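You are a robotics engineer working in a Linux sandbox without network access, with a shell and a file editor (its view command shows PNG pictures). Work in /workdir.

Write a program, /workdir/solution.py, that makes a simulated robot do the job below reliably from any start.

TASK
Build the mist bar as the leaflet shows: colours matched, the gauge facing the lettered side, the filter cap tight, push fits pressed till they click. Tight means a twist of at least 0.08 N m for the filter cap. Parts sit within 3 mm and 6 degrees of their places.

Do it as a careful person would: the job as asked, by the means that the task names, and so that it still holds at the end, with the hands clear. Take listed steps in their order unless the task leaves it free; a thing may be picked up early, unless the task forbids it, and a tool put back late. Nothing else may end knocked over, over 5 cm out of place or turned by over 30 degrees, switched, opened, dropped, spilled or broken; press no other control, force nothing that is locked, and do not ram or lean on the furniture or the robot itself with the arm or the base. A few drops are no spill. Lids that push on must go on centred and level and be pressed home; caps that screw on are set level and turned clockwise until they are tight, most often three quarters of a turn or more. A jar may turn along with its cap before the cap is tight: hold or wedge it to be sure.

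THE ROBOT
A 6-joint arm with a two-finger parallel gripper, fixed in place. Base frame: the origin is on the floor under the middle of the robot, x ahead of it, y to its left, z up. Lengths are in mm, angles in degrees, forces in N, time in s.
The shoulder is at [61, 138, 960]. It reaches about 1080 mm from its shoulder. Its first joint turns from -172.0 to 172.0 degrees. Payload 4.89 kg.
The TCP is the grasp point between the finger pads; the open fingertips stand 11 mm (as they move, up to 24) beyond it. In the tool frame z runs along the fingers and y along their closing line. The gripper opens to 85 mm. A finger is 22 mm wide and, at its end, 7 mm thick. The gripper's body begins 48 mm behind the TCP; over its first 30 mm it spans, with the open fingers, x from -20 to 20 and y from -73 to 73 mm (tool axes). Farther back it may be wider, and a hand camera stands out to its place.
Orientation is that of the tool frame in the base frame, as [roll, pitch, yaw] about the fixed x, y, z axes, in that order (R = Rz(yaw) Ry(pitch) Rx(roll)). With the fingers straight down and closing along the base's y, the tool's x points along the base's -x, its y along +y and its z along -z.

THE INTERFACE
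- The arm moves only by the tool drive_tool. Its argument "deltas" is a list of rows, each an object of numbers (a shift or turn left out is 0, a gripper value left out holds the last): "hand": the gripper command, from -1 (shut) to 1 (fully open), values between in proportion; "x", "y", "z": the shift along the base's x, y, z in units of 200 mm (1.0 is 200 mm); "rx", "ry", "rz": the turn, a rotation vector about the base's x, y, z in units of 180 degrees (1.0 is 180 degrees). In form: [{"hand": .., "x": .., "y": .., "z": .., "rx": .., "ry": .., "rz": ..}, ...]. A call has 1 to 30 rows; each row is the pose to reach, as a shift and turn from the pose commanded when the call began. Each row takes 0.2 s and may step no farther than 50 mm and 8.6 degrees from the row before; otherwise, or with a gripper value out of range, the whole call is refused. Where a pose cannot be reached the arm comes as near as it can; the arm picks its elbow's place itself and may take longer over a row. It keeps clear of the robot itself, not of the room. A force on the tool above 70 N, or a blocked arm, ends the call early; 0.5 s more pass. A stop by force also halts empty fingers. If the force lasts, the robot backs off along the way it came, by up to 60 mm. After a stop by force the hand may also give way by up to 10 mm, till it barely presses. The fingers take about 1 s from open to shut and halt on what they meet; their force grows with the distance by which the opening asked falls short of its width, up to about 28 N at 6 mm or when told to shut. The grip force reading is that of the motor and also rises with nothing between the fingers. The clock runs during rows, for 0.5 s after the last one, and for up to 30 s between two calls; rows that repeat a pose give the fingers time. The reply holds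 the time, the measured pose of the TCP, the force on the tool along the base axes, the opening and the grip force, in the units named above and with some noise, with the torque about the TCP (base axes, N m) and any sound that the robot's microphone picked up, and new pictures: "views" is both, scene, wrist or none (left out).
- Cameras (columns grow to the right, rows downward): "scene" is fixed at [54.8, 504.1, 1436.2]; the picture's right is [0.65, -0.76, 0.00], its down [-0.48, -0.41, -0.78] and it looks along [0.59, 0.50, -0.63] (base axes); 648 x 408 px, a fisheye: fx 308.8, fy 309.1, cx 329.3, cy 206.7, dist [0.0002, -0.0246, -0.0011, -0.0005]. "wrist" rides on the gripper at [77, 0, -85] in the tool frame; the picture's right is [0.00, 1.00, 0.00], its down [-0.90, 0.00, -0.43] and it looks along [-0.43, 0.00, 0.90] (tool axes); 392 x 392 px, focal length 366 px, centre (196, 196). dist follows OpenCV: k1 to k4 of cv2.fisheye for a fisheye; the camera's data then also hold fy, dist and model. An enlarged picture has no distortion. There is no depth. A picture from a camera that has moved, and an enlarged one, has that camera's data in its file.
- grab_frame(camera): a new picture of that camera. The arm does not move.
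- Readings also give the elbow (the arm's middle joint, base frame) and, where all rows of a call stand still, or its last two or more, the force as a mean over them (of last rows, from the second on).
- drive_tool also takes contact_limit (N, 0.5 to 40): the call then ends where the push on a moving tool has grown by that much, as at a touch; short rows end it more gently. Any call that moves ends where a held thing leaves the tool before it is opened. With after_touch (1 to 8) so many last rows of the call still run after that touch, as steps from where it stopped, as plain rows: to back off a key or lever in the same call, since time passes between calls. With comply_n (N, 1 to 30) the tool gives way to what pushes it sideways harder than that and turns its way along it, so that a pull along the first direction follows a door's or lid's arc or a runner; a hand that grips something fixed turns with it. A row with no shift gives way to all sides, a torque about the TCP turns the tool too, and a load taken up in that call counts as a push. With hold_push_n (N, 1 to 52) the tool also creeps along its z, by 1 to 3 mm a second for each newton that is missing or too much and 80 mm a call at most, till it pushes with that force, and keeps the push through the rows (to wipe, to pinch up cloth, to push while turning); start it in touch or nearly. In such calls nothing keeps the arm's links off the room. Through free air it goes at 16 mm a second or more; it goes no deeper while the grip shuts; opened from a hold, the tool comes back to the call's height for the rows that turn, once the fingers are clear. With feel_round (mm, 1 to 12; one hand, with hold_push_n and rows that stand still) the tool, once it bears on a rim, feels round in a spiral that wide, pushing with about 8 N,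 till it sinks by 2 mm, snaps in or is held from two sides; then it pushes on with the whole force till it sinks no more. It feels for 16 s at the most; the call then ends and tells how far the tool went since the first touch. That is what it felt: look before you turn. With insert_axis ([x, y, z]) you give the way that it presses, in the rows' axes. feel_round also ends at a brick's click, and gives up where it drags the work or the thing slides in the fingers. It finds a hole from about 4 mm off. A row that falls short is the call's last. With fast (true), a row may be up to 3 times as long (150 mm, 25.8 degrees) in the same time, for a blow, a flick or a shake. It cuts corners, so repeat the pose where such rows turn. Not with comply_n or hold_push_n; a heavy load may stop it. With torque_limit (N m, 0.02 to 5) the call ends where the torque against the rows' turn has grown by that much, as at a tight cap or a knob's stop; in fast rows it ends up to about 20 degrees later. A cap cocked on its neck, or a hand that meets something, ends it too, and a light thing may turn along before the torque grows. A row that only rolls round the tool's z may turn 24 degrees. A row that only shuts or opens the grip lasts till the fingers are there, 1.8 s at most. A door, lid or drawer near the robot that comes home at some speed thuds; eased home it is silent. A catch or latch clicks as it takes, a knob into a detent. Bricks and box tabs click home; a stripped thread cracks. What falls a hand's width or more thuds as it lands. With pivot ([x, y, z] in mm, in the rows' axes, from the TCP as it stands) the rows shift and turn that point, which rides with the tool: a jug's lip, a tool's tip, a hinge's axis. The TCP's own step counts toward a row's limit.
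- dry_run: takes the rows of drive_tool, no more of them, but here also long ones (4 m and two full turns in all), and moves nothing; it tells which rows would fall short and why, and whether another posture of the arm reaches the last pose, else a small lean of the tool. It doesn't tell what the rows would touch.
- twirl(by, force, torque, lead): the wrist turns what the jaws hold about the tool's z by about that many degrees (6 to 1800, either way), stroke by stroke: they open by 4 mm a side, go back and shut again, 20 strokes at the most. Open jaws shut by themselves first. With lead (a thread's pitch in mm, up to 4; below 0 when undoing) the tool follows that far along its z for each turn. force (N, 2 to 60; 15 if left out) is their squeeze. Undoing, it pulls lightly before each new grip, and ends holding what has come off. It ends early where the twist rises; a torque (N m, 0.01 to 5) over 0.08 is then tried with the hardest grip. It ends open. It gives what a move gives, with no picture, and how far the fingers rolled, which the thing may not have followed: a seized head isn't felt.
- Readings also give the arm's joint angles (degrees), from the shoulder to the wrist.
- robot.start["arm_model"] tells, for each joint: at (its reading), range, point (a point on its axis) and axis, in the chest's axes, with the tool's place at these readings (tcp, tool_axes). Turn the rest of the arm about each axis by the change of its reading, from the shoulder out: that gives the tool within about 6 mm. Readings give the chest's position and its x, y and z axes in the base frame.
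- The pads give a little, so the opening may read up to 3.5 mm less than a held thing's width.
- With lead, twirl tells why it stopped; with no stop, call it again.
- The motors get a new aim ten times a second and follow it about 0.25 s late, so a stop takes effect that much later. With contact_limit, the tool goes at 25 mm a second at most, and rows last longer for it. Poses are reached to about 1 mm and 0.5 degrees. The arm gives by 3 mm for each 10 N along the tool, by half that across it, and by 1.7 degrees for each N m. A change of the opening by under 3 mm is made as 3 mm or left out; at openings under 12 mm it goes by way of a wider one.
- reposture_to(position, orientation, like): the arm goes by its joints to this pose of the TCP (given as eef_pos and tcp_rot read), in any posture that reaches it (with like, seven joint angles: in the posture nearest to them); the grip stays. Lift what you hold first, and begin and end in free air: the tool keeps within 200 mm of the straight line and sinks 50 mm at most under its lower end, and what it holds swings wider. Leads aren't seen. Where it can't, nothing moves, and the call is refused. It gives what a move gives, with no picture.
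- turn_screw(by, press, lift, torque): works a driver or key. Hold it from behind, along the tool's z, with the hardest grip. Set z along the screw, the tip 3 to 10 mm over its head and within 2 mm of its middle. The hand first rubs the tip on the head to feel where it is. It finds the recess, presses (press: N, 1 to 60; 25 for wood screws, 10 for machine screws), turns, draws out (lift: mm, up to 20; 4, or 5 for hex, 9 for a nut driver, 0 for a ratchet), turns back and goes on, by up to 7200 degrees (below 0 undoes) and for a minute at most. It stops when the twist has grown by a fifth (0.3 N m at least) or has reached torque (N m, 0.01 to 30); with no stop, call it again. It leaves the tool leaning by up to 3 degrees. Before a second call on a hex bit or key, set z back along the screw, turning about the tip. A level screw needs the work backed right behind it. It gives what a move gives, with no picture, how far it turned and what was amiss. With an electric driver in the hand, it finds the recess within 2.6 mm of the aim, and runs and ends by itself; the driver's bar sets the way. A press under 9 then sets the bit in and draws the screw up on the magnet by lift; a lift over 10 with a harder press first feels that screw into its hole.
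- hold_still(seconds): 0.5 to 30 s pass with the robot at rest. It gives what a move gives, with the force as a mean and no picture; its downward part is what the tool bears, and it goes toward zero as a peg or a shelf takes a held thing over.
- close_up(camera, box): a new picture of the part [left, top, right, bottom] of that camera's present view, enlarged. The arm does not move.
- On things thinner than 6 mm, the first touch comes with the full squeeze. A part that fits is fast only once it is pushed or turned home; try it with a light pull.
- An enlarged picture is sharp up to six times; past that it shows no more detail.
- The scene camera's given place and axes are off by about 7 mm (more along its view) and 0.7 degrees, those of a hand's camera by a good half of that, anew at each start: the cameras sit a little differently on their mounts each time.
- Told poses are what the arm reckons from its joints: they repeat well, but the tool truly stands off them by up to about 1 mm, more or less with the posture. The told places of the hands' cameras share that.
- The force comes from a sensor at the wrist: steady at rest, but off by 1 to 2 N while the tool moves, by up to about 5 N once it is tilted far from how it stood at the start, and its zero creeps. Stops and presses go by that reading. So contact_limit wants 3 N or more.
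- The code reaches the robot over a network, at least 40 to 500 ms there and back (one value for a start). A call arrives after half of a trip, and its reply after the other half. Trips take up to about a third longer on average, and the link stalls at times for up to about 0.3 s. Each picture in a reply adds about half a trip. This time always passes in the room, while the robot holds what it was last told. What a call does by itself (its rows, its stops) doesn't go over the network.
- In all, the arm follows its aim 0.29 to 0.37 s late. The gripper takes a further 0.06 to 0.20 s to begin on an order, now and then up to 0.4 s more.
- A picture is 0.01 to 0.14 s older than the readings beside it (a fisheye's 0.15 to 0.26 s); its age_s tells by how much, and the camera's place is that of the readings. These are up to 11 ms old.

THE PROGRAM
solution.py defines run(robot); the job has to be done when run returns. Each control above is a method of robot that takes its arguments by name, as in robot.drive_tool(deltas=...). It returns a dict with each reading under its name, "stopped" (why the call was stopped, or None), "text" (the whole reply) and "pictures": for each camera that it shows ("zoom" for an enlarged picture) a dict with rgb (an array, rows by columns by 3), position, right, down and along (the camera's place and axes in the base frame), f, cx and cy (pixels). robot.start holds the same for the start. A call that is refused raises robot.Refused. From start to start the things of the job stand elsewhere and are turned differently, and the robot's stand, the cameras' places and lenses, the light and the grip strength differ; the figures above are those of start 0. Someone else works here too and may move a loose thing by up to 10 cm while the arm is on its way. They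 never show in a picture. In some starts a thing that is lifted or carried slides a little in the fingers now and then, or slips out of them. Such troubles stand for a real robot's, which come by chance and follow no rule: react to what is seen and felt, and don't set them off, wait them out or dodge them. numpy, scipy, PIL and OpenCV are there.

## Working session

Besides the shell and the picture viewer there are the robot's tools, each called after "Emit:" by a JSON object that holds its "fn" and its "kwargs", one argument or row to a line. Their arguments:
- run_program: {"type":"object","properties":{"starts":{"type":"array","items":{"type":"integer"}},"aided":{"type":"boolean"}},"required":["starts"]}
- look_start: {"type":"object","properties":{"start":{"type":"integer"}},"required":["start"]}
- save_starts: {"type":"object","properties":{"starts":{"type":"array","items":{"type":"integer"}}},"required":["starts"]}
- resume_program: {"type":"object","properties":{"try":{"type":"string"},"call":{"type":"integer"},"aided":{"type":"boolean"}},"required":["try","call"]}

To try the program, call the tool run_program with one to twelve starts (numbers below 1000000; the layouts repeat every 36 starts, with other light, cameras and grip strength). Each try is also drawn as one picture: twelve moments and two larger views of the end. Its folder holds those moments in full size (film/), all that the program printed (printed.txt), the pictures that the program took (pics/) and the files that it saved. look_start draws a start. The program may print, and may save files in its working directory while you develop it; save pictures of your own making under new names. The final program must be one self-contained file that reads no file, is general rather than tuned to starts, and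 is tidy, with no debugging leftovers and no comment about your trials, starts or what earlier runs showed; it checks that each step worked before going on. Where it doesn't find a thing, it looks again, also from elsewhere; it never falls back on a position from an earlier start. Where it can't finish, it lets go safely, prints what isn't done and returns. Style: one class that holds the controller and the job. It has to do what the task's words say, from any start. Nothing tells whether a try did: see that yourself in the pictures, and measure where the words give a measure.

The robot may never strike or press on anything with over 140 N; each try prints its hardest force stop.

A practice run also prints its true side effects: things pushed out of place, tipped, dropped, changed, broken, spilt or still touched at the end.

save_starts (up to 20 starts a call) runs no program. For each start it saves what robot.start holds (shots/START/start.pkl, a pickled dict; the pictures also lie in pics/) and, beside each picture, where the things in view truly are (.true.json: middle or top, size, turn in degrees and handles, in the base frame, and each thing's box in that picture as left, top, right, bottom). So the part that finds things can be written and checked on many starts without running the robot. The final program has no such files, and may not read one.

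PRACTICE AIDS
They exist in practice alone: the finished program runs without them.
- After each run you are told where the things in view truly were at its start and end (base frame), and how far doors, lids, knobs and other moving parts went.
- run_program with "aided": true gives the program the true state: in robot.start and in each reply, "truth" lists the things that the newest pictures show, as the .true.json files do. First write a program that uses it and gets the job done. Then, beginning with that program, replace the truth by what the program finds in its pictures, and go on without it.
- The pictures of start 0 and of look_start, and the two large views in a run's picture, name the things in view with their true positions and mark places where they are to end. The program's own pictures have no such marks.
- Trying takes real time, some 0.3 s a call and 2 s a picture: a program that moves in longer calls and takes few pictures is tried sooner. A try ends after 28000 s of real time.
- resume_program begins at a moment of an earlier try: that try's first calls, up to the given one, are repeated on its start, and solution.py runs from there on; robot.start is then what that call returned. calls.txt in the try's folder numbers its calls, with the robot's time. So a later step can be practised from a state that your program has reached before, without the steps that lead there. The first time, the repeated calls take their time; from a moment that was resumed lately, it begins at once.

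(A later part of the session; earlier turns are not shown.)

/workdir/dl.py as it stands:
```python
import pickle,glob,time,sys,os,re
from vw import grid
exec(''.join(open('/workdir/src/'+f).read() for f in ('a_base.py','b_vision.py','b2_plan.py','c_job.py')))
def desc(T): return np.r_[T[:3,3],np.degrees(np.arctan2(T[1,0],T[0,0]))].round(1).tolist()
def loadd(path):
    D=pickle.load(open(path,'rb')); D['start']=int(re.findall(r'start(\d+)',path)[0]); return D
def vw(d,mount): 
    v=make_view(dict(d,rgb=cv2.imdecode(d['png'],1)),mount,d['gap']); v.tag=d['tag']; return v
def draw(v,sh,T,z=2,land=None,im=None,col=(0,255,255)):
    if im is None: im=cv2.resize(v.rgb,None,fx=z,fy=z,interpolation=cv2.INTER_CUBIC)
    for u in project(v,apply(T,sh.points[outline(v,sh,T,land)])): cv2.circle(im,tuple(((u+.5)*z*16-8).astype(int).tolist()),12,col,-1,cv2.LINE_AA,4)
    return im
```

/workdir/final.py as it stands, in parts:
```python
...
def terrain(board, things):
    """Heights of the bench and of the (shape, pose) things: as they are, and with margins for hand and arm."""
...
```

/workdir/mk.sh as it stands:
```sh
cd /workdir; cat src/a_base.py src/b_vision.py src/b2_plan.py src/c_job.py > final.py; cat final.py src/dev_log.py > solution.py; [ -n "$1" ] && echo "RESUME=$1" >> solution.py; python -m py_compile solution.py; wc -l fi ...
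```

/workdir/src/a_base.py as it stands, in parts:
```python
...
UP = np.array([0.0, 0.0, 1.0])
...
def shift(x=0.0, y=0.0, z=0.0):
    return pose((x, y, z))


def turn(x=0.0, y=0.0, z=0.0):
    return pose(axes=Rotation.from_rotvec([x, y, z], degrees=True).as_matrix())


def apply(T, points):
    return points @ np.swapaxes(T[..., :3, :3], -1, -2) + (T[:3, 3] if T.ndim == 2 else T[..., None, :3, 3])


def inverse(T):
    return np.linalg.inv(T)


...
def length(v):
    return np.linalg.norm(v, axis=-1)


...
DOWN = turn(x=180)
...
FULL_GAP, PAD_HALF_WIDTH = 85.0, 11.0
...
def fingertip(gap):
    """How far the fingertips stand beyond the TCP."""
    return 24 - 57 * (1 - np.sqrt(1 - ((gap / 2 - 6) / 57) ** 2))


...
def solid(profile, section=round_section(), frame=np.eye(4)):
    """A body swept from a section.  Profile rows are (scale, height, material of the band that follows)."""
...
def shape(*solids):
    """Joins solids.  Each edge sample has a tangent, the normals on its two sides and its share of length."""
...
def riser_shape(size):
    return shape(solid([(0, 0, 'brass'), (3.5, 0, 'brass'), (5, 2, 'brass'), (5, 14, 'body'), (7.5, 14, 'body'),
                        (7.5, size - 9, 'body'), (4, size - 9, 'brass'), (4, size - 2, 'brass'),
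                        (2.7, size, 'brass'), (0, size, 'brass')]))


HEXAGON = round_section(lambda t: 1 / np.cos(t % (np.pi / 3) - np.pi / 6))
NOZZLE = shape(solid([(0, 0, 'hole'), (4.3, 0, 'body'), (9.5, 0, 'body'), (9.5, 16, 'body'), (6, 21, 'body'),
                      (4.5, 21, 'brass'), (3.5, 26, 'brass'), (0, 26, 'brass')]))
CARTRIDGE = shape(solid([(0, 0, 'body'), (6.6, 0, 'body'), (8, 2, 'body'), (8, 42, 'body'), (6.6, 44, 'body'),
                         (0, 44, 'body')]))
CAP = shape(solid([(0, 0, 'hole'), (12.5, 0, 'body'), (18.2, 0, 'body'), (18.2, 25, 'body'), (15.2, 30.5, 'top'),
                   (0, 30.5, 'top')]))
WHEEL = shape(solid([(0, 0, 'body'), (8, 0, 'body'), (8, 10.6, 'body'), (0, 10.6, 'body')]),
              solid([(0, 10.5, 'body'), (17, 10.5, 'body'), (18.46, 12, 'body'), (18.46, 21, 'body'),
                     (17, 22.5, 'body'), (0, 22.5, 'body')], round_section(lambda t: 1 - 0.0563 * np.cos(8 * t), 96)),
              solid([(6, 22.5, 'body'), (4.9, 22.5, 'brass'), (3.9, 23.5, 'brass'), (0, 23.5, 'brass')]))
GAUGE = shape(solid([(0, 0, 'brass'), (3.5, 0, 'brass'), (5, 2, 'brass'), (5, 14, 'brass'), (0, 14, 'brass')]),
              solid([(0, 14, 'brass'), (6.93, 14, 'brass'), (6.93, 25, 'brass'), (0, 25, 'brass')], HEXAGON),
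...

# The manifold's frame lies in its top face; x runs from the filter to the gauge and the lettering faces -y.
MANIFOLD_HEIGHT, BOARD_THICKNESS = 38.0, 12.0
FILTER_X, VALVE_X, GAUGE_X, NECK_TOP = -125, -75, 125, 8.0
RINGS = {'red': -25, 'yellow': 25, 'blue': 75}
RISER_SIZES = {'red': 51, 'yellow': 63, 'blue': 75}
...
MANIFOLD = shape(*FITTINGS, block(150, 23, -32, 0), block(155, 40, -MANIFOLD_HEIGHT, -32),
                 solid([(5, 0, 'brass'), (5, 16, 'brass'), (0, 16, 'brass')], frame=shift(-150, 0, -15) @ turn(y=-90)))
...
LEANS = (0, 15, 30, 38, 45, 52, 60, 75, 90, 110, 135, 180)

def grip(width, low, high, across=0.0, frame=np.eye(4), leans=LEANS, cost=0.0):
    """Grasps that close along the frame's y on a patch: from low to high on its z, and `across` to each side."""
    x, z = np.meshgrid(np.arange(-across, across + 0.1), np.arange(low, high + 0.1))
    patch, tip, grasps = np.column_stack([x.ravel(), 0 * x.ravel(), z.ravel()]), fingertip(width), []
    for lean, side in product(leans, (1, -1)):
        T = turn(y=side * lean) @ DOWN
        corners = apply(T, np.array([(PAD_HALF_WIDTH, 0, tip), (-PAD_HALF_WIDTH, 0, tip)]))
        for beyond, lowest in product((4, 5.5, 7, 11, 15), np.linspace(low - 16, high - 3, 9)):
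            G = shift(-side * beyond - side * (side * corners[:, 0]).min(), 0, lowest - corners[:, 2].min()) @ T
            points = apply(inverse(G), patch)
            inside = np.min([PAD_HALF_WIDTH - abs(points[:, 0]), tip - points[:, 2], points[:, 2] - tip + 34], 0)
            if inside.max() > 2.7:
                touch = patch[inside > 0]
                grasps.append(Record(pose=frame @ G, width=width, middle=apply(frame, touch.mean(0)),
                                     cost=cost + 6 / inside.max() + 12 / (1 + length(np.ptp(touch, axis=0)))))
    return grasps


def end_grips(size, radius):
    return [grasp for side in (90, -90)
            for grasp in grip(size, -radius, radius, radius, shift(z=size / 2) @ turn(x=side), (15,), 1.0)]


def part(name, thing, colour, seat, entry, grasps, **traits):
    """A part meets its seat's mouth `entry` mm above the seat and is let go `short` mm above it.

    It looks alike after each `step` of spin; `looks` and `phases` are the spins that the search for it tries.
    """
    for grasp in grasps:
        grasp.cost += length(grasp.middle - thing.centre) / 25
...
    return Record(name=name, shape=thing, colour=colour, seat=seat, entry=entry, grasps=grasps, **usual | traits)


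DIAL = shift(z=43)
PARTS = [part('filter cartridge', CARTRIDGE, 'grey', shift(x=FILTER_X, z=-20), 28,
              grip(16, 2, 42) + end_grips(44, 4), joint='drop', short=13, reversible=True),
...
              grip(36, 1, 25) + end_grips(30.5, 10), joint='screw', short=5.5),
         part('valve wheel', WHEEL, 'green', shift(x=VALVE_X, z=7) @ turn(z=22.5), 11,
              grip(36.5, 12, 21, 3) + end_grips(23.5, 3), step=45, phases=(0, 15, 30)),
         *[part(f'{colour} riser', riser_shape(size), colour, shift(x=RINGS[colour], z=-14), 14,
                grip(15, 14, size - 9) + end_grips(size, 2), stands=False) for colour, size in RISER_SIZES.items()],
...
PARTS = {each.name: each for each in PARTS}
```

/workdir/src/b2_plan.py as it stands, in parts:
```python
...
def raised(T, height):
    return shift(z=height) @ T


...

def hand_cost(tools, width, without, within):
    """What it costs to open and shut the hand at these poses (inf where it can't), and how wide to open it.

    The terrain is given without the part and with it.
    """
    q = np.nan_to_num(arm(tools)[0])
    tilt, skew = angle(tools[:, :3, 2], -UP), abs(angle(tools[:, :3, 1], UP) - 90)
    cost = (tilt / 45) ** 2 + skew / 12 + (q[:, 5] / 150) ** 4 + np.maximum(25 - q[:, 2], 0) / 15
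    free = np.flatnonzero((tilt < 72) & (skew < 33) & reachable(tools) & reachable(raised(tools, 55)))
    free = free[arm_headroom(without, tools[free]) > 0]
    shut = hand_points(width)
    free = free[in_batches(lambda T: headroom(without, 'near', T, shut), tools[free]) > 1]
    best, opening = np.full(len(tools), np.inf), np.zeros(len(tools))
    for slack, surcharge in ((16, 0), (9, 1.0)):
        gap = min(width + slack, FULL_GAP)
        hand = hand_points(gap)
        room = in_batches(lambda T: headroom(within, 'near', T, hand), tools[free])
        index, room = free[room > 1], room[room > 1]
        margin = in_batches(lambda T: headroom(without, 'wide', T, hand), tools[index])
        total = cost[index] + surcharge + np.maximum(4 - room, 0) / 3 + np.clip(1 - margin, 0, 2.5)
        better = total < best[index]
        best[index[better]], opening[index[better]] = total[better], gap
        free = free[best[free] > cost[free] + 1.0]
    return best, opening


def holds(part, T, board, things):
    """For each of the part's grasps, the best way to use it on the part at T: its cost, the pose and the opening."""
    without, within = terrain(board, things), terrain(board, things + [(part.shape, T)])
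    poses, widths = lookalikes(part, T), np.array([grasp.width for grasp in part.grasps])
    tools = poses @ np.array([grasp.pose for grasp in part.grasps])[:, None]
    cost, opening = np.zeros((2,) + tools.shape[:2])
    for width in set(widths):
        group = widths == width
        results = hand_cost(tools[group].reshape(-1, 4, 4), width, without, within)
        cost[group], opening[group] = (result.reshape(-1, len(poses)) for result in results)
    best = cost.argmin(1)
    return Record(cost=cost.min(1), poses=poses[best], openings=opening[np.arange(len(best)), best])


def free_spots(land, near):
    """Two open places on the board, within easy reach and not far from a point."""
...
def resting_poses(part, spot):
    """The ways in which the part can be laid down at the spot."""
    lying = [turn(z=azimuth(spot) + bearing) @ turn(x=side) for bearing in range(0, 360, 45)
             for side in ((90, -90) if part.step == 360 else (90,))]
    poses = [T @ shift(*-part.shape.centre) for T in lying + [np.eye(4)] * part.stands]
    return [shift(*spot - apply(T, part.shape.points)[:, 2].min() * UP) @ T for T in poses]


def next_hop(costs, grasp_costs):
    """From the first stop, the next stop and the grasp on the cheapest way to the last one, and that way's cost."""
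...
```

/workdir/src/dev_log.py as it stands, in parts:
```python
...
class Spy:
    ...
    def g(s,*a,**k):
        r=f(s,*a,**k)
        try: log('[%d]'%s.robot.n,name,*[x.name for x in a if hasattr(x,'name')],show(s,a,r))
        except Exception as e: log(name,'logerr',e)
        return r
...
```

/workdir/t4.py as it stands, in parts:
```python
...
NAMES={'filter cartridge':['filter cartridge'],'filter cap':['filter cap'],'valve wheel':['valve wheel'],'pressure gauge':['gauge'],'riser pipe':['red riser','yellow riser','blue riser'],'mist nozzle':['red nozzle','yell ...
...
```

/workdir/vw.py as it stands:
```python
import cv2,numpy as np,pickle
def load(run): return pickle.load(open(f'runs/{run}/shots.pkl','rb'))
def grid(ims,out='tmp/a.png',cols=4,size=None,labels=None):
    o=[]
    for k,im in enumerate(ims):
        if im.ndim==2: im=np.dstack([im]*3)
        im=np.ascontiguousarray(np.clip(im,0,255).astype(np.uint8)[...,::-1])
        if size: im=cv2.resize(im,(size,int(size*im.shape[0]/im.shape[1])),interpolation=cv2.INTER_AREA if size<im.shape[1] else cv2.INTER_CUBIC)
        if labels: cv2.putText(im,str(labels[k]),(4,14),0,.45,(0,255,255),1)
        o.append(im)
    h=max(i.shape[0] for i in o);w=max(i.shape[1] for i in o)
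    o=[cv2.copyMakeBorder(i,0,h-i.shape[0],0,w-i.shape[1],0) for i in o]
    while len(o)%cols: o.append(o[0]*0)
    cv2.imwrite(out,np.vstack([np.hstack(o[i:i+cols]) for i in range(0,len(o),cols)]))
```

```bash
cd /workdir; grep 'rec filter cap' runs/014_start149/log.txt; grep 'rec yellow nozzle\|pick yellow nozzle\|plan yellow n' runs/014_start158/log.txt | cut -c1-150; echo; grep -h ' rec ' runs/014_start152/log.txt | head -22| cut -c1-110; echo; grep -h 'fit#' runs/014_*/log.txt | awk '{k=$3" "$4; if($4!~/MANIFOLD|gauge|BOARD|RING/) k=$3" "$5; for(i=1;i<=NF;i++) if($i~/^q0/) a[k]=a[k]" "substr($i,3)} END{for(k in a) print k,a[k]}' | sort | cut -c1-260; wc -l runs/014_start149/calls.txt; ls runs/014_start149/pics | wc -l
```

```text
 141.8   rec filter cap q0.72 c0.53 m1099 [343.7, 646.5, 748.6] tilt 0 pics [20, 21]
 159.9   rec filter cap q0.29 c0.65 m773 [487.9, 370.7, 735.3] tilt 1 pics [22, 23]
 275.8   rec filter cap q0.08 c-0.41 m-56 [467.3, 670.5, 744.6] tilt 150 pics [34, 35]
 406.4   rec filter cap q0.76 c0.58 m1526 [416.8, 664.4, 748.2] tilt 0 pics [47, 48]
 138.4   rec yellow nozzle q0.79 c0.98 m881 [554.3, 310.4, 729.8] tilt 89 pics [22, 23]
 268.5   rec yellow nozzle q0.27 c0.62 m221 [758.7, 297.2, 765.4] tilt 166 pics [36, 37]
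 795.9 [274] plan yellow nozzle tilt 45>45 w19 cost4.0 open 28,35 halt [282.4, 675.8, 741.9, 161.0, 90.0]
 829.9 [280] pick yellow nozzle True
 842.3 [286] plan yellow nozzle tilt 51>38 w19 cost2.3 open 35,35 final
 850.3 [288] pick yellow nozzle False
 869.5   rec yellow nozzle q0.88 c0.95 m981 [298.9, 673.0, 741.4] tilt 89 pics [79, 80]
 869.5 [295] plan yellow nozzle tilt 37>52 w19 cost2.5 open 35,35 final
 887.1 [301] pick yellow nozzle True

 122.7   rec filter cartridge q0.15 c0.71 m346 [358.4, 490.7, 749.1] tilt 79 pics [20, 21]
 122.7   rec filter cap q0.25 c0.70 m516 [352.2, 490.4, 747.7] tilt 91 pics [20, 21]
 122.7   rec gauge q0.59 c0.65 m1526 [349.0, 500.5, 740.4] tilt 91 pics [20, 21]
 142.5   rec filter cartridge q0.11 c0.95 m281 [326.3, 599.4, 757.3] tilt 6 pics [22, 23]
 142.5   rec filter cap q0.76 c0.46 m987 [326.2, 601.1, 747.8] tilt 0 pics [22, 23]
 142.5   rec gauge q0.16 c0.44 m347 [324.2, 600.3, 762.8] tilt 178 pics [22, 23]
 164.7   rec red riser q0.21 c0.12 m63 [794.2, 278.4, 744.5] tilt 105 pics [24, 25]
 164.7   rec red nozzle q0.76 c0.76 m634 [789.9, 287.4, 740.9] tilt 87 pics [24, 25]
 178.4   rec blue riser q0.34 c0.07 m8 [493.4, 343.7, 756.8] tilt 158 pics [26, 27]
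 178.4   rec blue nozzle q0.85 c0.75 m710 [495.1, 341.2, 741.7] tilt 91 pics [26, 27]
 196.2   rec valve wheel q0.86 c0.80 m1960 [762.7, 512.3, 731.7] tilt 5 pics [28, 29]
 213.0   rec yellow riser q0.20 c0.11 m42 [611.1, 213.0, 750.5] tilt 54 pics [30, 31]
 213.0   rec yellow nozzle q0.77 c0.95 m828 [618.8, 219.2, 741.4] tilt 91 pics [30, 31]
 229.8   rec red riser q0.79 c0.71 m824 [724.3, 320.0, 739.3] tilt 89 pics [32, 33]
 229.8   rec red nozzle q0.32 c0.53 m248 [722.7, 322.4, 740.7] tilt 105 pics [32, 33]
 248.1   rec filter cartridge q0.78 c0.52 m319 [429.8, 715.7, 753.6] tilt 179 pics [34, 35]
 248.1   rec filter cap q0.12 c-0.56 m-68 [440.6, 719.0, 742.6] tilt 144 pics [34, 35]
 248.1   rec gauge q0.12 c-0.35 m-17 [430.7, 719.7, 743.8] tilt 19 pics [34, 35]
 270.1   rec yellow riser q0.86 c0.87 m869 [735.3, 242.9, 763.1] tilt 0 pics [36, 37]
 270.1   rec yellow nozzle q0.27 c0.60 m263 [736.2, 241.6, 765.6] tilt 73 pics [36, 37]
 286.6   rec blue riser q0.85 c0.24 m250 [776.1, 199.0, 769.2] tilt 0 pics [38, 39]
 286.6   rec blue nozzle q0.25 c0.34 m111 [774.1, 200.6, 761.9] tilt 179 pics [38, 39]

calibrate MANIFOLD  .83 .84 .87
calibrate RING_ROW  .89 .86 .86
find_bench MANIFOLD  .47 .53 .55
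get_bearings BOARD  .63 .46 .52
measure_held cap  .66 .65 .60
measure_held cartridge  .79 .75 .82
measure_held gauge  .77 .61 .68 .49 .72 .66
measure_held nozzle  .91 .91 .81 .89 .87 .89 .87 .88 .85 .94 .49
measure_held riser  .78 .81 .86 .78 .78 .79 .88 .82 .68
measure_held wheel  .92 .85 .90
pick cap  .00 .72 .75 .75
pick cartridge  .84 .90 .78
pick gauge  .55 .72 .53 .55 .10 .52 .45 .48 .43 .51 .56 .61 .50
pick nozzle  .96 .98 .86 .96 .83 .82 .93 .98 .86 .23 .96 .95
pick riser  .88 .93 .94 .85 .92 .87 .84 .93 .92
pick wheel  .86 .88 .87
seen_at_seat cap  .64 .64 .63 .62 .62 .63
seen_at_seat cartridge  .55 .56 .58 .58 .65 .65
seen_at_seat gauge  .48 .48 .16 .12 .43 .43
seen_at_seat nozzle  .68 .67 .72 .72 .72 .71 .69 .69 .70 .69 .70 .69 .72 .71 .74 .74 .72 .72
seen_at_seat riser  .72 .72 .89 .87 .81 .83 .63 .62 .86 .86 .79 .79 .62 .62 .79 .80 .75 .75
seen_at_seat wheel  .86 .86 .89 .89 .73 .72
track_manifold MANIFOLD_TOP  .75 .75 .73 .67 .92 .75 .80 .87 .85 .89 .83 .84 .79 .85 .88 .84 .91 .87 .80 .80 .73 .83 .74 .86 .60 .91 .77 .78 .87 .81 .89 .85 .84 .89 .86 .88 .91 .84 .92 .86 .87 .72 .68 .71 .71 .75 .70 .92 .76 .80 .79 .94 .75 .87 .81 .90 .86 .91
399 runs/014_start149/calls.txt
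202
```

```bash
cd /workdir; python - <<'E'
s=open('src/a_base.py').read()
a=s.index('GAUGE = shape'); b=s.index("# The manifold's frame")
s=s[:a]+'''DIAL = shift(z=43)
GAUGE = shape(solid([(0, 0, 'brass'), (3.8, 0, 'brass'), (5, 2, 'brass'), (5, 14, 'brass'), (0, 14, 'brass')]),
              solid([(0, 13.7, 'brass'), (6.93, 13.7, 'brass'), (6.93, 25, 'brass'), (0, 25, 'brass')], HEXAGON,
                    turn(z=30)),
              solid([(0, -9.1, 'body'), (18.7, -9.1, 'body'), (20, -7.9, 'body'), (20, 7.9, 'body'), (18.7, 9.1, 'body'),
                     (0, 9.1, 'body')], frame=DIAL @ turn(x=90)))

'''+s[b:].replace("DIAL = shift(z=43)\n","")
open('src/a_base.py','w').write(s)
E
python - <<'E'
exec(open('/workdir/t4.py').read().split("if __name__")[0])
import json
RES=pickle.load(open('tmp/res.pkl','rb'))
for st in (21,108,109,139):
    print(st,*['%s %d/%d ax%d|'%(n.split()[-1][:4],t['yaw'],t['tilt'],np.degrees(np.arctan2(T[1,2],T[0,2]))) for n,T,t in RES[st] if t['tilt']>5])
cnt=[]
for k in range(36):
    T=[]
    for f in glob.glob('shots/%d/pics/*.true.json'%k):
        j=json.load(open(f)); j=j if isinstance(j,list) else j.get('things',j)
        for t in j:
            if not any(u['name']==t['name'] and u.get('centre')==t.get('centre') for u in T): T.append(t)
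    cnt.append((k,sum(t['name'] in NAMES for t in T),any('board' in t['name'] and 'mist' in t['name'] for t in T),any('manifold' in t['name'] for t in T)))
print([(k,n) if b and m else (k,n,b,m) for k,n,b,m in cnt]); print(T[0])
E
```

```text
21 gaug -110/90 ax159| nozz 174/90 ax174| nozz 47/90 ax46| nozz 113/90 ax109| rise 36/90 ax-143|
108 cart -41/90 ax49| cap 116/26 ax-132| gaug 122/90 ax32| whee 133/90 ax-137| nozz -97/90 ax173| rise -54/90 ax-144| nozz 119/90 ax-150| nozz -88/90 ax2|
109 cap 21/24 ax-132| gaug -52/90 ax-142| nozz 18/90 ax109| rise -78/90 ax11| nozz -23/90 ax-115| nozz -175/90 ax94|
139 gaug -153/116 ax113| cart -52/90 ax37| nozz 40/90 ax39| nozz -17/90 ax-107| rise -150/90 ax-60| nozz -59/90 ax-58|
[(0, 10, False, True), (1, 10, False, True), (2, 10), (3, 10, False, True), (4, 10, False, True), (5, 10, False, True), (6, 10, False, True), (7, 10, False, True), (8, 10), (9, 4, False, True), (10, 10, False, True), (11, 10, False, True), (12, 9, False, True), (13, 9, False, True), (14, 10), (15, 10), (16, 9, False, True), (17, 10, False, True), (18, 10, False, True), (19, 10, False, True), (20, 10, False, True), (21, 10, False, True), (22, 10), (23, 9), (24, 10), (25, 10, False, True), (26, 10, False, True), (27, 10, False, True), (28, 9, False, True), (29, 9, False, True), (30, 10, False, True), (31, 10, False, True), (32, 10, False, True), (33, 10, False, True), (34, 10, False, True), (35, 9, False, True)]
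{'name': 'mist bar manifold', 'centre': [672.0, 396.0, 760.0], 'size': [321.0, 80.0, 56.0], 'yaw': -47.0, 'tilt': 0, 'foot_top_z': [732.0, 788.0], 'box': [106, 309, 260, 392]}
```

```bash
cd /workdir; python - <<'E'
s=open('src/a_base.py').read()
a=s.index('def end_grips'); b=s.index('def part(')
s=s[:a]+s[b:]
s=s.replace("leans=LEANS, cost=0.0):","leans=LEANS):").replace("cost=cost + 6 /","cost=6 /")
a=s.index("PARTS = [part('filter cartridge'")
s=s[:a]+'''PARTS = {each.name: each for each in [
    part('filter cartridge', CARTRIDGE, 'grey', shift(x=FILTER_X, z=-20), 28, grip(16, 2, 42),
         joint='drop', short=13, reversible=True),
    part('filter cap', CAP, 'grey', shift(x=FILTER_X, z=0.8), 23, grip(36, 1, 25), joint='screw', short=5.8),
    part('valve wheel', WHEEL, 'green', shift(x=VALVE_X, z=7.8) @ turn(z=22.5), 10.2, grip(37, 12, 21, 3),
         step=45, phases=(0, 15, 30)),
    *[part(f'{colour} riser', riser_shape(size), colour, shift(x=RINGS[colour], z=-14), 14, grip(15, 14, size - 9),
           stands=False) for colour, size in RISER_SIZES.items()],
    *[part(f'{colour} nozzle', NOZZLE, colour, shift(x=RINGS[colour], z=size - 23), 9, grip(19, 0, 16))
      for colour, size in RISER_SIZES.items()],
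    part('gauge', GAUGE, 'grey', shift(x=GAUGE_X, z=-14), 14,
         [grasp for spin in (0, 180) for grasp in grip(18, -12, 12, 12, DIAL @ turn(z=spin), LEANS[:6])
          + grip(40, -1, 1, 8, DIAL @ turn(z=spin + 90))], step=360, stands=False, looks=(90, 0))]}
'''
open('src/a_base.py','w').write(s)

s=open('src/b2_plan.py').read()
s=s.replace('''def hand_cost(''','''def pinches(part, T):
    """Grasps from above in any direction: good enough to take the part out of a tight or a far place."""
    thing, heading, grasps = part.shape, np.degrees(np.arctan2(T[1, 2], T[0, 2])), []
    for along, yaw, lean in product((-0.35, 0, 0.35), range(0, 360, 15), (-40, -20, 0, 20, 40)):
        anchor = apply(T, thing.centre + along * thing.radius * UP)
        frame = inverse(T) @ shift(*anchor) @ turn(z=heading + yaw) @ turn(y=lean) @ DOWN
        points = apply(inverse(frame), thing.skin[::3])
        for side, depth in product((-8, -5, 0, 5, 8), (3, 5.5)):
            inside = np.minimum(PAD_HALF_WIDTH - abs(points[:, 0] - side), depth - points[:, 2])
            under, inside = points[inside > 0], inside[inside > 0]
            if len(under) < 20:
                continue
            low, high = under[:, 1].min(), under[:, 1].max()
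            touches = [under[:, 1] < low + 0.4, under[:, 1] > high - 0.4]
            hold = min(inside[touch].max() for touch in touches)
            a, b = (under[touch].mean(0) for touch in touches)
            askew, width = length((a - b)[::2]) / (high - low), round(high - low)
            if hold > 2.4 and askew < 0.45 and 14 < width < FULL_GAP - 7:
                grasps.append(Record(pose=frame @ shift(side, (low + high) / 2, depth - fingertip(width)), width=width,
                                     cost=2 + 6 / hold + 6 * askew))
    return grasps


def hand_cost(''')
s=s.replace('''def holds(part, T, board, things):
    """For each of the part's grasps, the best way to use it on the part at T: its cost, the pose and the opening."""''','''def holds(part, grasps, T, board, things):
    """For each grasp, the best way to use it on the part at T: its cost, the part's pose and the opening."""''')
s=s.replace("for grasp in part.grasps]","for grasp in grasps]")
s+='''

def plan_move(part, T, seat, board, things, jitter):
    """The next move of a part on its way from T to its seat: a grasp, and where to put the part with it."""
    def cheapest(grasps, stops):
        options = [holds(part, grasps, stop, board, things) for stop in stops]
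        grasp_costs = np.array([grasp.cost for grasp in grasps]) + jitter(len(grasps))
        costs = np.array([option.cost for option in options])
        costs[[length((stop - seat)[:2, 3]) < 1 for stop in stops], len(part.grasps):] = np.inf
        stop, k, cost = next_hop(costs, grasp_costs)
        start, end = (Record(pose=o.poses[k], opening=o.openings[k]) for o in (options[0], options[stop]))
        return Record(grasp=grasps[k], start=start, end=end, cost=cost, final=stop == len(stops) - 1,
                      on_manifold=length((stops[stop] - seat)[:2, 3]) < 1)

    goal = raised(seat, part.short)
    plan = cheapest(part.grasps, [T, goal])
    if plan.cost > 13 and part.shape is GAUGE:
        plan = cheapest(part.grasps, [T, *[raised(seat, 1) @ turn(z=spin) for spin in range(30, 360, 30)], goal])
    for spot in free_spots(terrain(board, things), T[:3, 3]):
        if plan.cost > 13 and (plan.final or plan.cost > 20):
            other = cheapest(part.grasps + pinches(part, T), [T, *resting_poses(part, spot), goal])
            plan = min(plan, other, key=lambda option: option.cost)
    return plan if np.isfinite(plan.cost) else None
'''
open('src/b2_plan.py','w').write(s)
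E
cat > t10.py <<'E'
exec(open('/workdir/dl.py').read())
from multiprocessing import Pool
cv2.setNumThreads(1)
board=shift(650,480,732)@turn(z=-46); man=board@shift(0,0,38); things=[(MANIFOLD,man)]; land=terrain(board,things)
def one(k):
    rng=np.random.default_rng(k); p=PARTS[['red nozzle','red riser','filter cartridge','filter cap','valve wheel','gauge'][k%6]]
    yaw=rng.uniform(0,360); gap=rng.uniform(0,1)**2*10+.3; kind=(k//6)%4
    R=turn(z=yaw)@turn(x=90)@shift(*-p.shape.centre); P=apply(R,p.shape.skin); P0=P[:,2].min(); low=P[P[:,2]-P0<12]
    if kind<2: L=shift(rng.uniform(-300,300),-160-gap-low[:,1].max(),-12-P0)@R
    elif kind==2: L=shift(215+rng.uniform(-8,8),-47-gap-low[:,1].max(),-P0)@R
    else: L=shift(rng.uniform(-120,120),-40-gap-P[P[:,2]-P0<6][:,1].max(),-P0)@R
    T=board@L; t0=time.time(); G=p.grasps+pinches(p,T); t1=time.time()-t0
    h=holds(p,G,T,board,things); c=h.cost+[g.cost for g in G]; n=len(p.grasps)
    return p.name,kind,round(yaw%180),round(gap,1),c[:n].min().round(1),c[n:].min().round(1) if len(G)>n else None,len(G)-n,round(t1,1),round(time.time()-t0,1)
if __name__=='__main__':
    R=Pool(2).map(one,range(int(sys.argv[1])))
    for r in R[:6]: print(*r)
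    print('static fail',sum(r[4]>99 for r in R),'of',len(R))
    for r in R:
        if r[4]>99 and (r[5] is None or r[5]>99): print('NONE',*r)
E
time OMP_NUM_THREADS=1 python t10.py 144
```

```text
red nozzle 0 49 1.0 inf 4.6 1976 0.3 1.8
red riser 0 4 9.3 2.1 3.2 940 0.3 1.3
filter cartridge 0 94 1.2 inf 5.2 1328 0.3 3.3
filter cap 0 31 0.9 1.8 2.6 1440 0.4 2.4
valve wheel 0 160 2.9 2.0 2.6 2090 0.5 1.5
gauge 0 110 6.8 inf 3.0 1832 0.3 0.9
static fail 32 of 144
real	2m7.540s
user	4m4.377s
sys	0m2.804s
```

```bash
cd /workdir && ls && wc -l src/*.py && cat mk.sh && cat src/a_base.py
```

```text
__pycache__
cal0.py
dl.py
eng0.py
exp_common.py
final.py
fv.py
geo0.py
lg.sh
lib0.py
mk.sh
mont.py
ortho0.py
pics
runs
sheet.py
shots
solution.py
src
start0
survey.py
t1.py
t10.py
t2.py
t3.py
t4.py
t5.py
t6.py
t7.py
t8.py
t9.py
tmp
vw.py
  321 src/a_base.py
  134 src/b2_plan.py
  406 src/b_vision.py
  460 src/c_job.py
   33 src/dev_data.py
   68 src/dev_log.py
 1422 total
cd /workdir; cat src/a_base.py src/b_vision.py src/b2_plan.py src/c_job.py > final.py; cat final.py src/dev_log.py > solution.py; [ -n "$1" ] && echo "RESUME=$1" >> solution.py; python -m py_compile solution.py; wc -l final.py
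"""Builds the mist bar with the wrist camera and the force sensor.

The manifold is found by its coloured rings, which also calibrate the camera.  Loose parts are found by
colour and measured by fitting their outlines.  Grasps are chosen against a height map of the bench; a part
that cannot go to its seat in one grasp is first laid down in a better way.  Lengths are mm, angles degrees.
"""
from itertools import product
from types import SimpleNamespace as Record

import cv2
import numpy as np
from scipy.spatial.transform import Rotation

UP = np.array([0.0, 0.0, 1.0])


# ---------------------------------------------------------------- poses (4 x 4 matrices, also in stacks)

def unit(v):
    return v / np.maximum(np.linalg.norm(v, axis=-1, keepdims=True), 1e-9)


def pose(position=(0, 0, 0), axes=np.eye(3)):
    T = np.eye(4)
    T[:3, :3], T[:3, 3] = axes, position
    return T


def shift(x=0.0, y=0.0, z=0.0):
    return pose((x, y, z))


def turn(x=0.0, y=0.0, z=0.0):
    return pose(axes=Rotation.from_rotvec([x, y, z], degrees=True).as_matrix())


def apply(T, points):
    return points @ np.swapaxes(T[..., :3, :3], -1, -2) + (T[:3, 3] if T.ndim == 2 else T[..., None, :3, 3])


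def inverse(T):
    return np.linalg.inv(T)


def rotation_between(A, B):
    return Rotation.from_matrix(B[:3, :3] @ A[:3, :3].T).as_rotvec(degrees=True)


def angle(u, v):
    return np.degrees(np.arccos(np.clip((u * v).sum(-1), -1, 1)))


def length(v):
    return np.linalg.norm(v, axis=-1)


# ---------------------------------------------------------------- the robot

SHOULDER = np.array([60.0, 0.0, 960.0])
UPPER_ARM, FOREARM, WRIST_OFFSET, WRIST_LINK, HAND = 425.0, 392.0, 134.0, 100.0, 242.0
JOINT_LOW = np.array([-165, -90, 10, -60, 22, -169])
JOINT_HIGH = np.array([165, 105, 150, 267, 158, 169])
DOWN = turn(x=180)
CAMERA = pose((77, 0, -85), np.array([[0, -0.903, -0.43], [1, 0, 0], [0, -0.43, 0.903]]))
FULL_GAP, PAD_HALF_WIDTH = 85.0, 11.0


def azimuth(point):
    return np.degrees(np.arctan2(point[1] - SHOULDER[1], point[0] - SHOULDER[0]))


def polar(bearing, radius, z):
    return apply(turn(z=bearing), np.array([radius, 0, z])) + SHOULDER * (1, 1, 0)


def arm(T):
    """Joint angles (nan beyond reach) and points along the wrist and forearm, for the tool poses T."""
    x, z = T[..., :3, 0], T[..., :3, 2]
    wrist = T[..., :3, 3] - HAND * z
    w = wrist - SHOULDER
    with np.errstate(invalid='ignore'):
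        q1 = np.arctan2(w[..., 1], w[..., 0]) - np.arcsin(WRIST_OFFSET / length(w[..., :2]))
        out = np.stack([np.cos(q1), np.sin(q1), 0 * q1], -1)
        side = np.cross(UP, out)
        pitch = np.arctan2(-(z * out).sum(-1), -z[..., 2])
        link = np.cos(pitch)[..., None] * out - np.sin(pitch)[..., None] * UP
        end = w - WRIST_LINK * link - WRIST_OFFSET * side
        q3 = np.arccos((length(end) ** 2 - UPPER_ARM ** 2 - FOREARM ** 2) / (2 * UPPER_ARM * FOREARM))
        q2 = (np.arctan2((end * out).sum(-1), end[..., 2])
              - np.arctan2(FOREARM * np.sin(q3), UPPER_ARM + FOREARM * np.cos(q3)))
        q5 = np.arccos(np.clip((z * side).sum(-1), -1, 1))
        q6 = np.arctan2(-(x * np.cross(z, link)).sum(-1), -(x * link).sum(-1))
    points = [wrist, wrist - WRIST_LINK * link, SHOULDER + end + WRIST_OFFSET / 2 * side, SHOULDER + end]
    return np.degrees(np.stack([q1, q2, q3, q2 + q3 - pitch, q5, q6], -1)), np.stack(points, -2)


def reachable(T):
    q = arm(T)[0]
    return ((q > JOINT_LOW) & (q < JOINT_HIGH)).all(-1)


def wrist_angles(T):
    """The angles that make up a tool orientation; blending them keeps the wrist inside its range."""
    T = T.copy()
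    while np.isnan(arm(T)[0]).any():
        T[:3, 3] -= 5 * unit(T[:3, 3] - SHOULDER)
    q = arm(T)[0]
    return np.array([q[0], q[1] + q[2] - q[3], q[4], q[5]])


def wrist_orientation(a):
    return turn(z=a[0]) @ turn(y=a[1]) @ turn(x=90 - a[2]) @ turn(z=180 - a[3]) @ DOWN


def straight(start, goal, step):
    """Poses along the line from start to goal, `step` mm or 8 degrees apart at most."""
    way, spin = goal[:3, 3] - start[:3, 3], rotation_between(start, goal)
    count = int(max(length(way) / step, length(spin) / 8)) + 1
    return [pose(start[:3, 3] + way * t, turn(*spin * t)[:3, :3] @ start[:3, :3])
            for t in np.arange(1, count + 1) / count]


def swing(start, goal, z, step):
    """Poses from above start to above goal at the height z, round the base and drawn in where they are too far."""
    ends = [np.r_[azimuth(T[:3, 3]), length((T[:3, 3] - SHOULDER)[:2]), wrist_angles(T)] for T in (start, goal)]
    count = int(max(1.1 * length(goal[:2, 3] - start[:2, 3]) / step, abs(ends[1] - ends[0])[2:].sum() / 9)) + 2
    path = []
    for bearing, radius, *angles in np.linspace(*ends, count):
        T = shift(*polar(bearing, radius, z)) @ wrist_orientation(angles)
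        while not arm(T)[0][2] > JOINT_LOW[2] and radius > 400:
            radius -= 3
            T[:3, 3] = polar(bearing, radius, z)
        path.append(T)


def fingertip(gap):
    """How far the fingertips stand beyond the TCP."""
    return 24 - 57 * (1 - np.sqrt(1 - ((gap / 2 - 6) / 57) ** 2))


def hand_boxes(gap):
    """Boxes (x, y and z ranges) that hold the hand in the tool frame; the first six are the fingers."""
    tip, y = fingertip(gap), gap / 2
    halves = [((-11, 11), (y, y + 7.5), (tip - 38, tip)),
              ((-9, 9), (y + 7.5, y + 13), (tip - 45, tip - 6)),
              ((-12, 12), (y + 7.5, y + 22), (tip - 50, tip - 35)),
              ((-14, 14), (0, y + 33), (-66, tip - 42)),
              ((-22, 22), (0, y + 15), (-66, tip - 38)),
              ((-24, 24), (0, max(70, y + 33)), (-100, -52))]
    boxes = [(x, (s * y0, s * y1), z) for x, (y0, y1), z in halves for s in (1, -1)]
    return boxes + [((-47, 47), (-47, 47), (-HAND, -76)), ((40, 104), (-22, 22), (-120, -77)),
                    ((-68, -40), (-24, 24), (-138, -82))]


def hand_points(gap):
    points = []
    for number, box in enumerate(hand_boxes(gap)):
        step = 4 if number < 4 else 10 if number < 12 else 16
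        ticks = [np.linspace(a, b, int(abs(b - a) / step) + 2) for a, b in box]
        grid = np.stack(np.meshgrid(*ticks, indexing='ij'), -1)
        shell = np.ones(grid.shape[:3], bool)
        shell[1:-1, 1:-1, 1:-1] = False
        points.append(grid[shell])
    return np.concatenate(points).astype(np.float32)


# ---------------------------------------------------------------- shapes of the things

def round_section(radius=lambda t: 1.0, count=72):
    t = np.linspace(0, 2 * np.pi, count, endpoint=False)
    return np.stack([radius(t) * np.cos(t), radius(t) * np.sin(t)], -1)


def box_section(a, b, step=3.0):
    corners = np.array([(a, -b), (a, b), (-a, b), (-a, -b), (a, -b)], float)
    return np.concatenate([np.linspace(p, q, int(length(q - p) / step), endpoint=False)
                           for p, q in zip(corners, corners[1:])])


def solid(profile, section=round_section(), frame=np.eye(4)):
    """A body swept from a section.  Profile rows are (scale, height, material of the band that follows)."""
    scale, height = np.array([row[:2] for row in profile], float).T
    count = len(section)
    rings = apply(frame, np.dstack([scale[:, None, None] * section, np.repeat(height[:, None], count, 1)]))
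    ahead = np.roll(rings, -1, 1)
    normals = unit(np.cross(ahead[:-1] - rings[1:], ahead[1:] - rings[:-1]))
    edges, skin, bands = [], [], []
    for i, (_, _, material) in enumerate(profile[:-1]):
        rise, rim = rings[i + 1] - rings[i], ahead[i] - rings[i]
        pieces = int(length(rise).max() / 1.5) + 1
        rows = [rings[i] + rise * (k + 0.5) / pieces for k in range(pieces)]
        skin += rows + [rings[i]]
        if abs(height[i + 1] - height[i]) > 0.3:
            bands.append((rings[i:i + 2].reshape(-1, 3), material))
            edges += [(row, unit(rise), normals[i], np.roll(normals[i], 1, 0), np.zeros(count, bool),
                       length(rise) / pieces) for row in rows]
        if i:
            edges.append((rings[i] + rim / 2, unit(rim), normals[i - 1], normals[i],
                          np.full(count, material != profile[i - 1][2]), length(rim)))
    return Record(edges=edges, skin=skin, bands=bands, frame=frame, scale=scale,
                  height=height + 1e-6 * np.arange(len(height)),
                  bearings=np.arctan2(section[:, 1], section[:, 0]), radii=length(section))


def shape(*solids):
    """Joins solids.  Each edge sample has a tangent, the normals on its two sides and its share of length."""
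    points, tangents, left, right, seam, span = map(np.concatenate, zip(*[e for s in solids for e in s.edges]))
    centre = (points.min(0) + points.max(0)) / 2
    return Record(solids=solids, points=points, tangents=tangents, left=left, right=right, seam=seam, span=span,
                  skin=np.concatenate([row for s in solids for row in s.skin]), centre=centre,
                  bands=[band for s in solids for band in s.bands], radius=length(points - centre).max())


def end_over_end(thing):
    return shift(*thing.centre) @ turn(y=180) @ shift(*-thing.centre)


def block(a, b, low, high, frame=np.eye(4), step=3.0):
    return solid([(0, low, 'side'), (1, low, 'side'), (1, high, 'top'), (0, high, 'top')],
                 box_section(a, b, step), frame)


def painted_ring(x, radius, height):
    return solid([(radius + 1, height, 'top'), (radius, height, 'paint'), (0, height, 'paint')], frame=shift(x=x))


def riser_shape(size):
    return shape(solid([(0, 0, 'brass'), (3.5, 0, 'brass'), (5, 2, 'brass'), (5, 14, 'body'), (7.5, 14, 'body'),
                        (7.5, size - 9, 'body'), (4, size - 9, 'brass'), (4, size - 2, 'brass'),
                        (2.7, size, 'brass'), (0, size, 'brass')]))


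HEXAGON = round_section(lambda t: 1 / np.cos(t % (np.pi / 3) - np.pi / 6))
NOZZLE = shape(solid([(0, 0, 'hole'), (4.3, 0, 'body'), (9.5, 0, 'body'), (9.5, 16, 'body'), (6, 21, 'body'),
                      (4.5, 21, 'brass'), (3.5, 26, 'brass'), (0, 26, 'brass')]))
CARTRIDGE = shape(solid([(0, 0, 'body'), (6.6, 0, 'body'), (8, 2, 'body'), (8, 42, 'body'), (6.6, 44, 'body'),
                         (0, 44, 'body')]))
CAP = shape(solid([(0, 0, 'hole'), (12.5, 0, 'body'), (18.2, 0, 'body'), (18.2, 25, 'body'), (15.2, 30.5, 'top'),
                   (0, 30.5, 'top')]))
WHEEL = shape(solid([(0, 0, 'body'), (8, 0, 'body'), (8, 10.6, 'body'), (0, 10.6, 'body')]),
              solid([(0, 10.5, 'body'), (17, 10.5, 'body'), (18.46, 12, 'body'), (18.46, 21, 'body'),
                     (17, 22.5, 'body'), (0, 22.5, 'body')], round_section(lambda t: 1 - 0.0563 * np.cos(8 * t), 96)),
              solid([(6, 22.5, 'body'), (4.9, 22.5, 'brass'), (3.9, 23.5, 'brass'), (0, 23.5, 'brass')]))
DIAL = shift(z=43)
GAUGE = shape(solid([(0, 0, 'brass'), (3.8, 0, 'brass'), (5, 2, 'brass'), (5, 14, 'brass'), (0, 14, 'brass')]),
              solid([(0, 13.7, 'brass'), (6.93, 13.7, 'brass'), (6.93, 25, 'brass'), (0, 25, 'brass')], HEXAGON,
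                    turn(z=30)),
              solid([(0, -9.1, 'body'), (18.7, -9.1, 'body'), (20, -7.9, 'body'), (20, 7.9, 'body'), (18.7, 9.1, 'body'),
                     (0, 9.1, 'body')], frame=DIAL @ turn(x=90)))

# The manifold's frame lies in its top face; x runs from the filter to the gauge and the lettering faces -y.
MANIFOLD_HEIGHT, BOARD_THICKNESS = 38.0, 12.0
FILTER_X, VALVE_X, GAUGE_X, NECK_TOP = -125, -75, 125, 8.0
RINGS = {'red': -25, 'yellow': 25, 'blue': 75}
RISER_SIZES = {'red': 51, 'yellow': 63, 'blue': 75}
RING_MARKS = [painted_ring(x, 13.8, 0.35) for x in RINGS.values()]
FITTINGS = [solid([(12, 0, 'brass'), (12, NECK_TOP, 'brass'), (8.6, NECK_TOP, 'hole'), (0, NECK_TOP, 'hole')],
                  frame=shift(x=FILTER_X)),
            solid([(7.8, 0, 'brass'), (7.8, 7, 'brass'), (0, 7, 'brass')], HEXAGON, shift(x=VALVE_X) @ turn(z=30)),
            solid([(4, 7, 'brass'), (4, 17, 'brass'), (3, 18, 'brass'), (0, 18, 'brass')], frame=shift(x=VALVE_X))]
RING_ROW = shape(*RING_MARKS)
MANIFOLD_TOP = shape(*RING_MARKS, *FITTINGS, painted_ring(GAUGE_X, 5.4, 0),
                     solid([(1.01, -0.2, 'side'), (1, -0.2, 'top'), (0.99, -0.2, 'top')], box_section(149.7, 22.8)))
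MANIFOLD = shape(*FITTINGS, block(150, 23, -32, 0), block(155, 40, -MANIFOLD_HEIGHT, -32),
                 solid([(5, 0, 'brass'), (5, 16, 'brass'), (0, 16, 'brass')], frame=shift(-150, 0, -15) @ turn(y=-90)))

# The board's frame lies in its top face, with y away from the robot.  Holders are (x, y, half width, height).
BOARD_HALF = (390, 160)
BOARD = shape(block(*BOARD_HALF, -BOARD_THICKNESS, 0, step=6.0))
HOLDERS = [(215, -35, 12, 12), (275, -35, 12, 12), (335, -35, 12, 12), (-260, -32, 12, 12), (-215, -112, 15, 12),
           (0, 125, 15, 6)]


# ---------------------------------------------------------------- the parts, in the leaflet's order

LEANS = (0, 15, 30, 38, 45, 52, 60, 75, 90, 110, 135, 180)


def grip(width, low, high, across=0.0, frame=np.eye(4), leans=LEANS):
    """Grasps that close along the frame's y on a patch: from low to high on its z, and `across` to each side."""
    x, z = np.meshgrid(np.arange(-across, across + 0.1), np.arange(low, high + 0.1))
    patch, tip, grasps = np.column_stack([x.ravel(), 0 * x.ravel(), z.ravel()]), fingertip(width), []
    for lean, side in product(leans, (1, -1)):
        T = turn(y=side * lean) @ DOWN
        corners = apply(T, np.array([(PAD_HALF_WIDTH, 0, tip), (-PAD_HALF_WIDTH, 0, tip)]))
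        for beyond, lowest in product((4, 5.5, 7, 11, 15), np.linspace(low - 16, high - 3, 9)):
            G = shift(-side * beyond - side * (side * corners[:, 0]).min(), 0, lowest - corners[:, 2].min()) @ T
            points = apply(inverse(G), patch)
            inside = np.min([PAD_HALF_WIDTH - abs(points[:, 0]), tip - points[:, 2], points[:, 2] - tip + 34], 0)
            if inside.max() > 2.7:
                touch = patch[inside > 0]
                grasps.append(Record(pose=frame @ G, width=width, middle=apply(frame, touch.mean(0)),
                                     cost=6 / inside.max() + 12 / (1 + length(np.ptp(touch, axis=0)))))
    return grasps


def part(name, thing, colour, seat, entry, grasps, **traits):
    """A part meets its seat's mouth `entry` mm above the seat and is let go `short` mm above it.

    It looks alike after each `step` of spin; `looks` and `phases` are the spins that the search for it tries.
    """
    for grasp in grasps:
        grasp.cost += length(grasp.middle - thing.centre) / 25
    usual = dict(joint='push', short=0, step=15, stands=True, reversible=False, looks=(0,), phases=(0,))
    return Record(name=name, shape=thing, colour=colour, seat=seat, entry=entry, grasps=grasps, **usual | traits)


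PARTS = {each.name: each for each in [
    part('filter cartridge', CARTRIDGE, 'grey', shift(x=FILTER_X, z=-20), 28, grip(16, 2, 42),
         joint='drop', short=13, reversible=True),
    part('filter cap', CAP, 'grey', shift(x=FILTER_X, z=0.8), 23, grip(36, 1, 25), joint='screw', short=5.8),
    part('valve wheel', WHEEL, 'green', shift(x=VALVE_X, z=7.8) @ turn(z=22.5), 10.2, grip(37, 12, 21, 3),
         step=45, phases=(0, 15, 30)),
    *[part(f'{colour} riser', riser_shape(size), colour, shift(x=RINGS[colour], z=-14), 14, grip(15, 14, size - 9),
           stands=False) for colour, size in RISER_SIZES.items()],
    *[part(f'{colour} nozzle', NOZZLE, colour, shift(x=RINGS[colour], z=size - 23), 9, grip(19, 0, 16))
      for colour, size in RISER_SIZES.items()],
    part('gauge', GAUGE, 'grey', shift(x=GAUGE_X, z=-14), 14,
         [grasp for spin in (0, 180) for grasp in grip(18, -12, 12, 12, DIAL @ turn(z=spin), LEANS[:6])
          + grip(40, -1, 1, 8, DIAL @ turn(z=spin + 90))], step=360, stands=False, looks=(90, 0))]}
```

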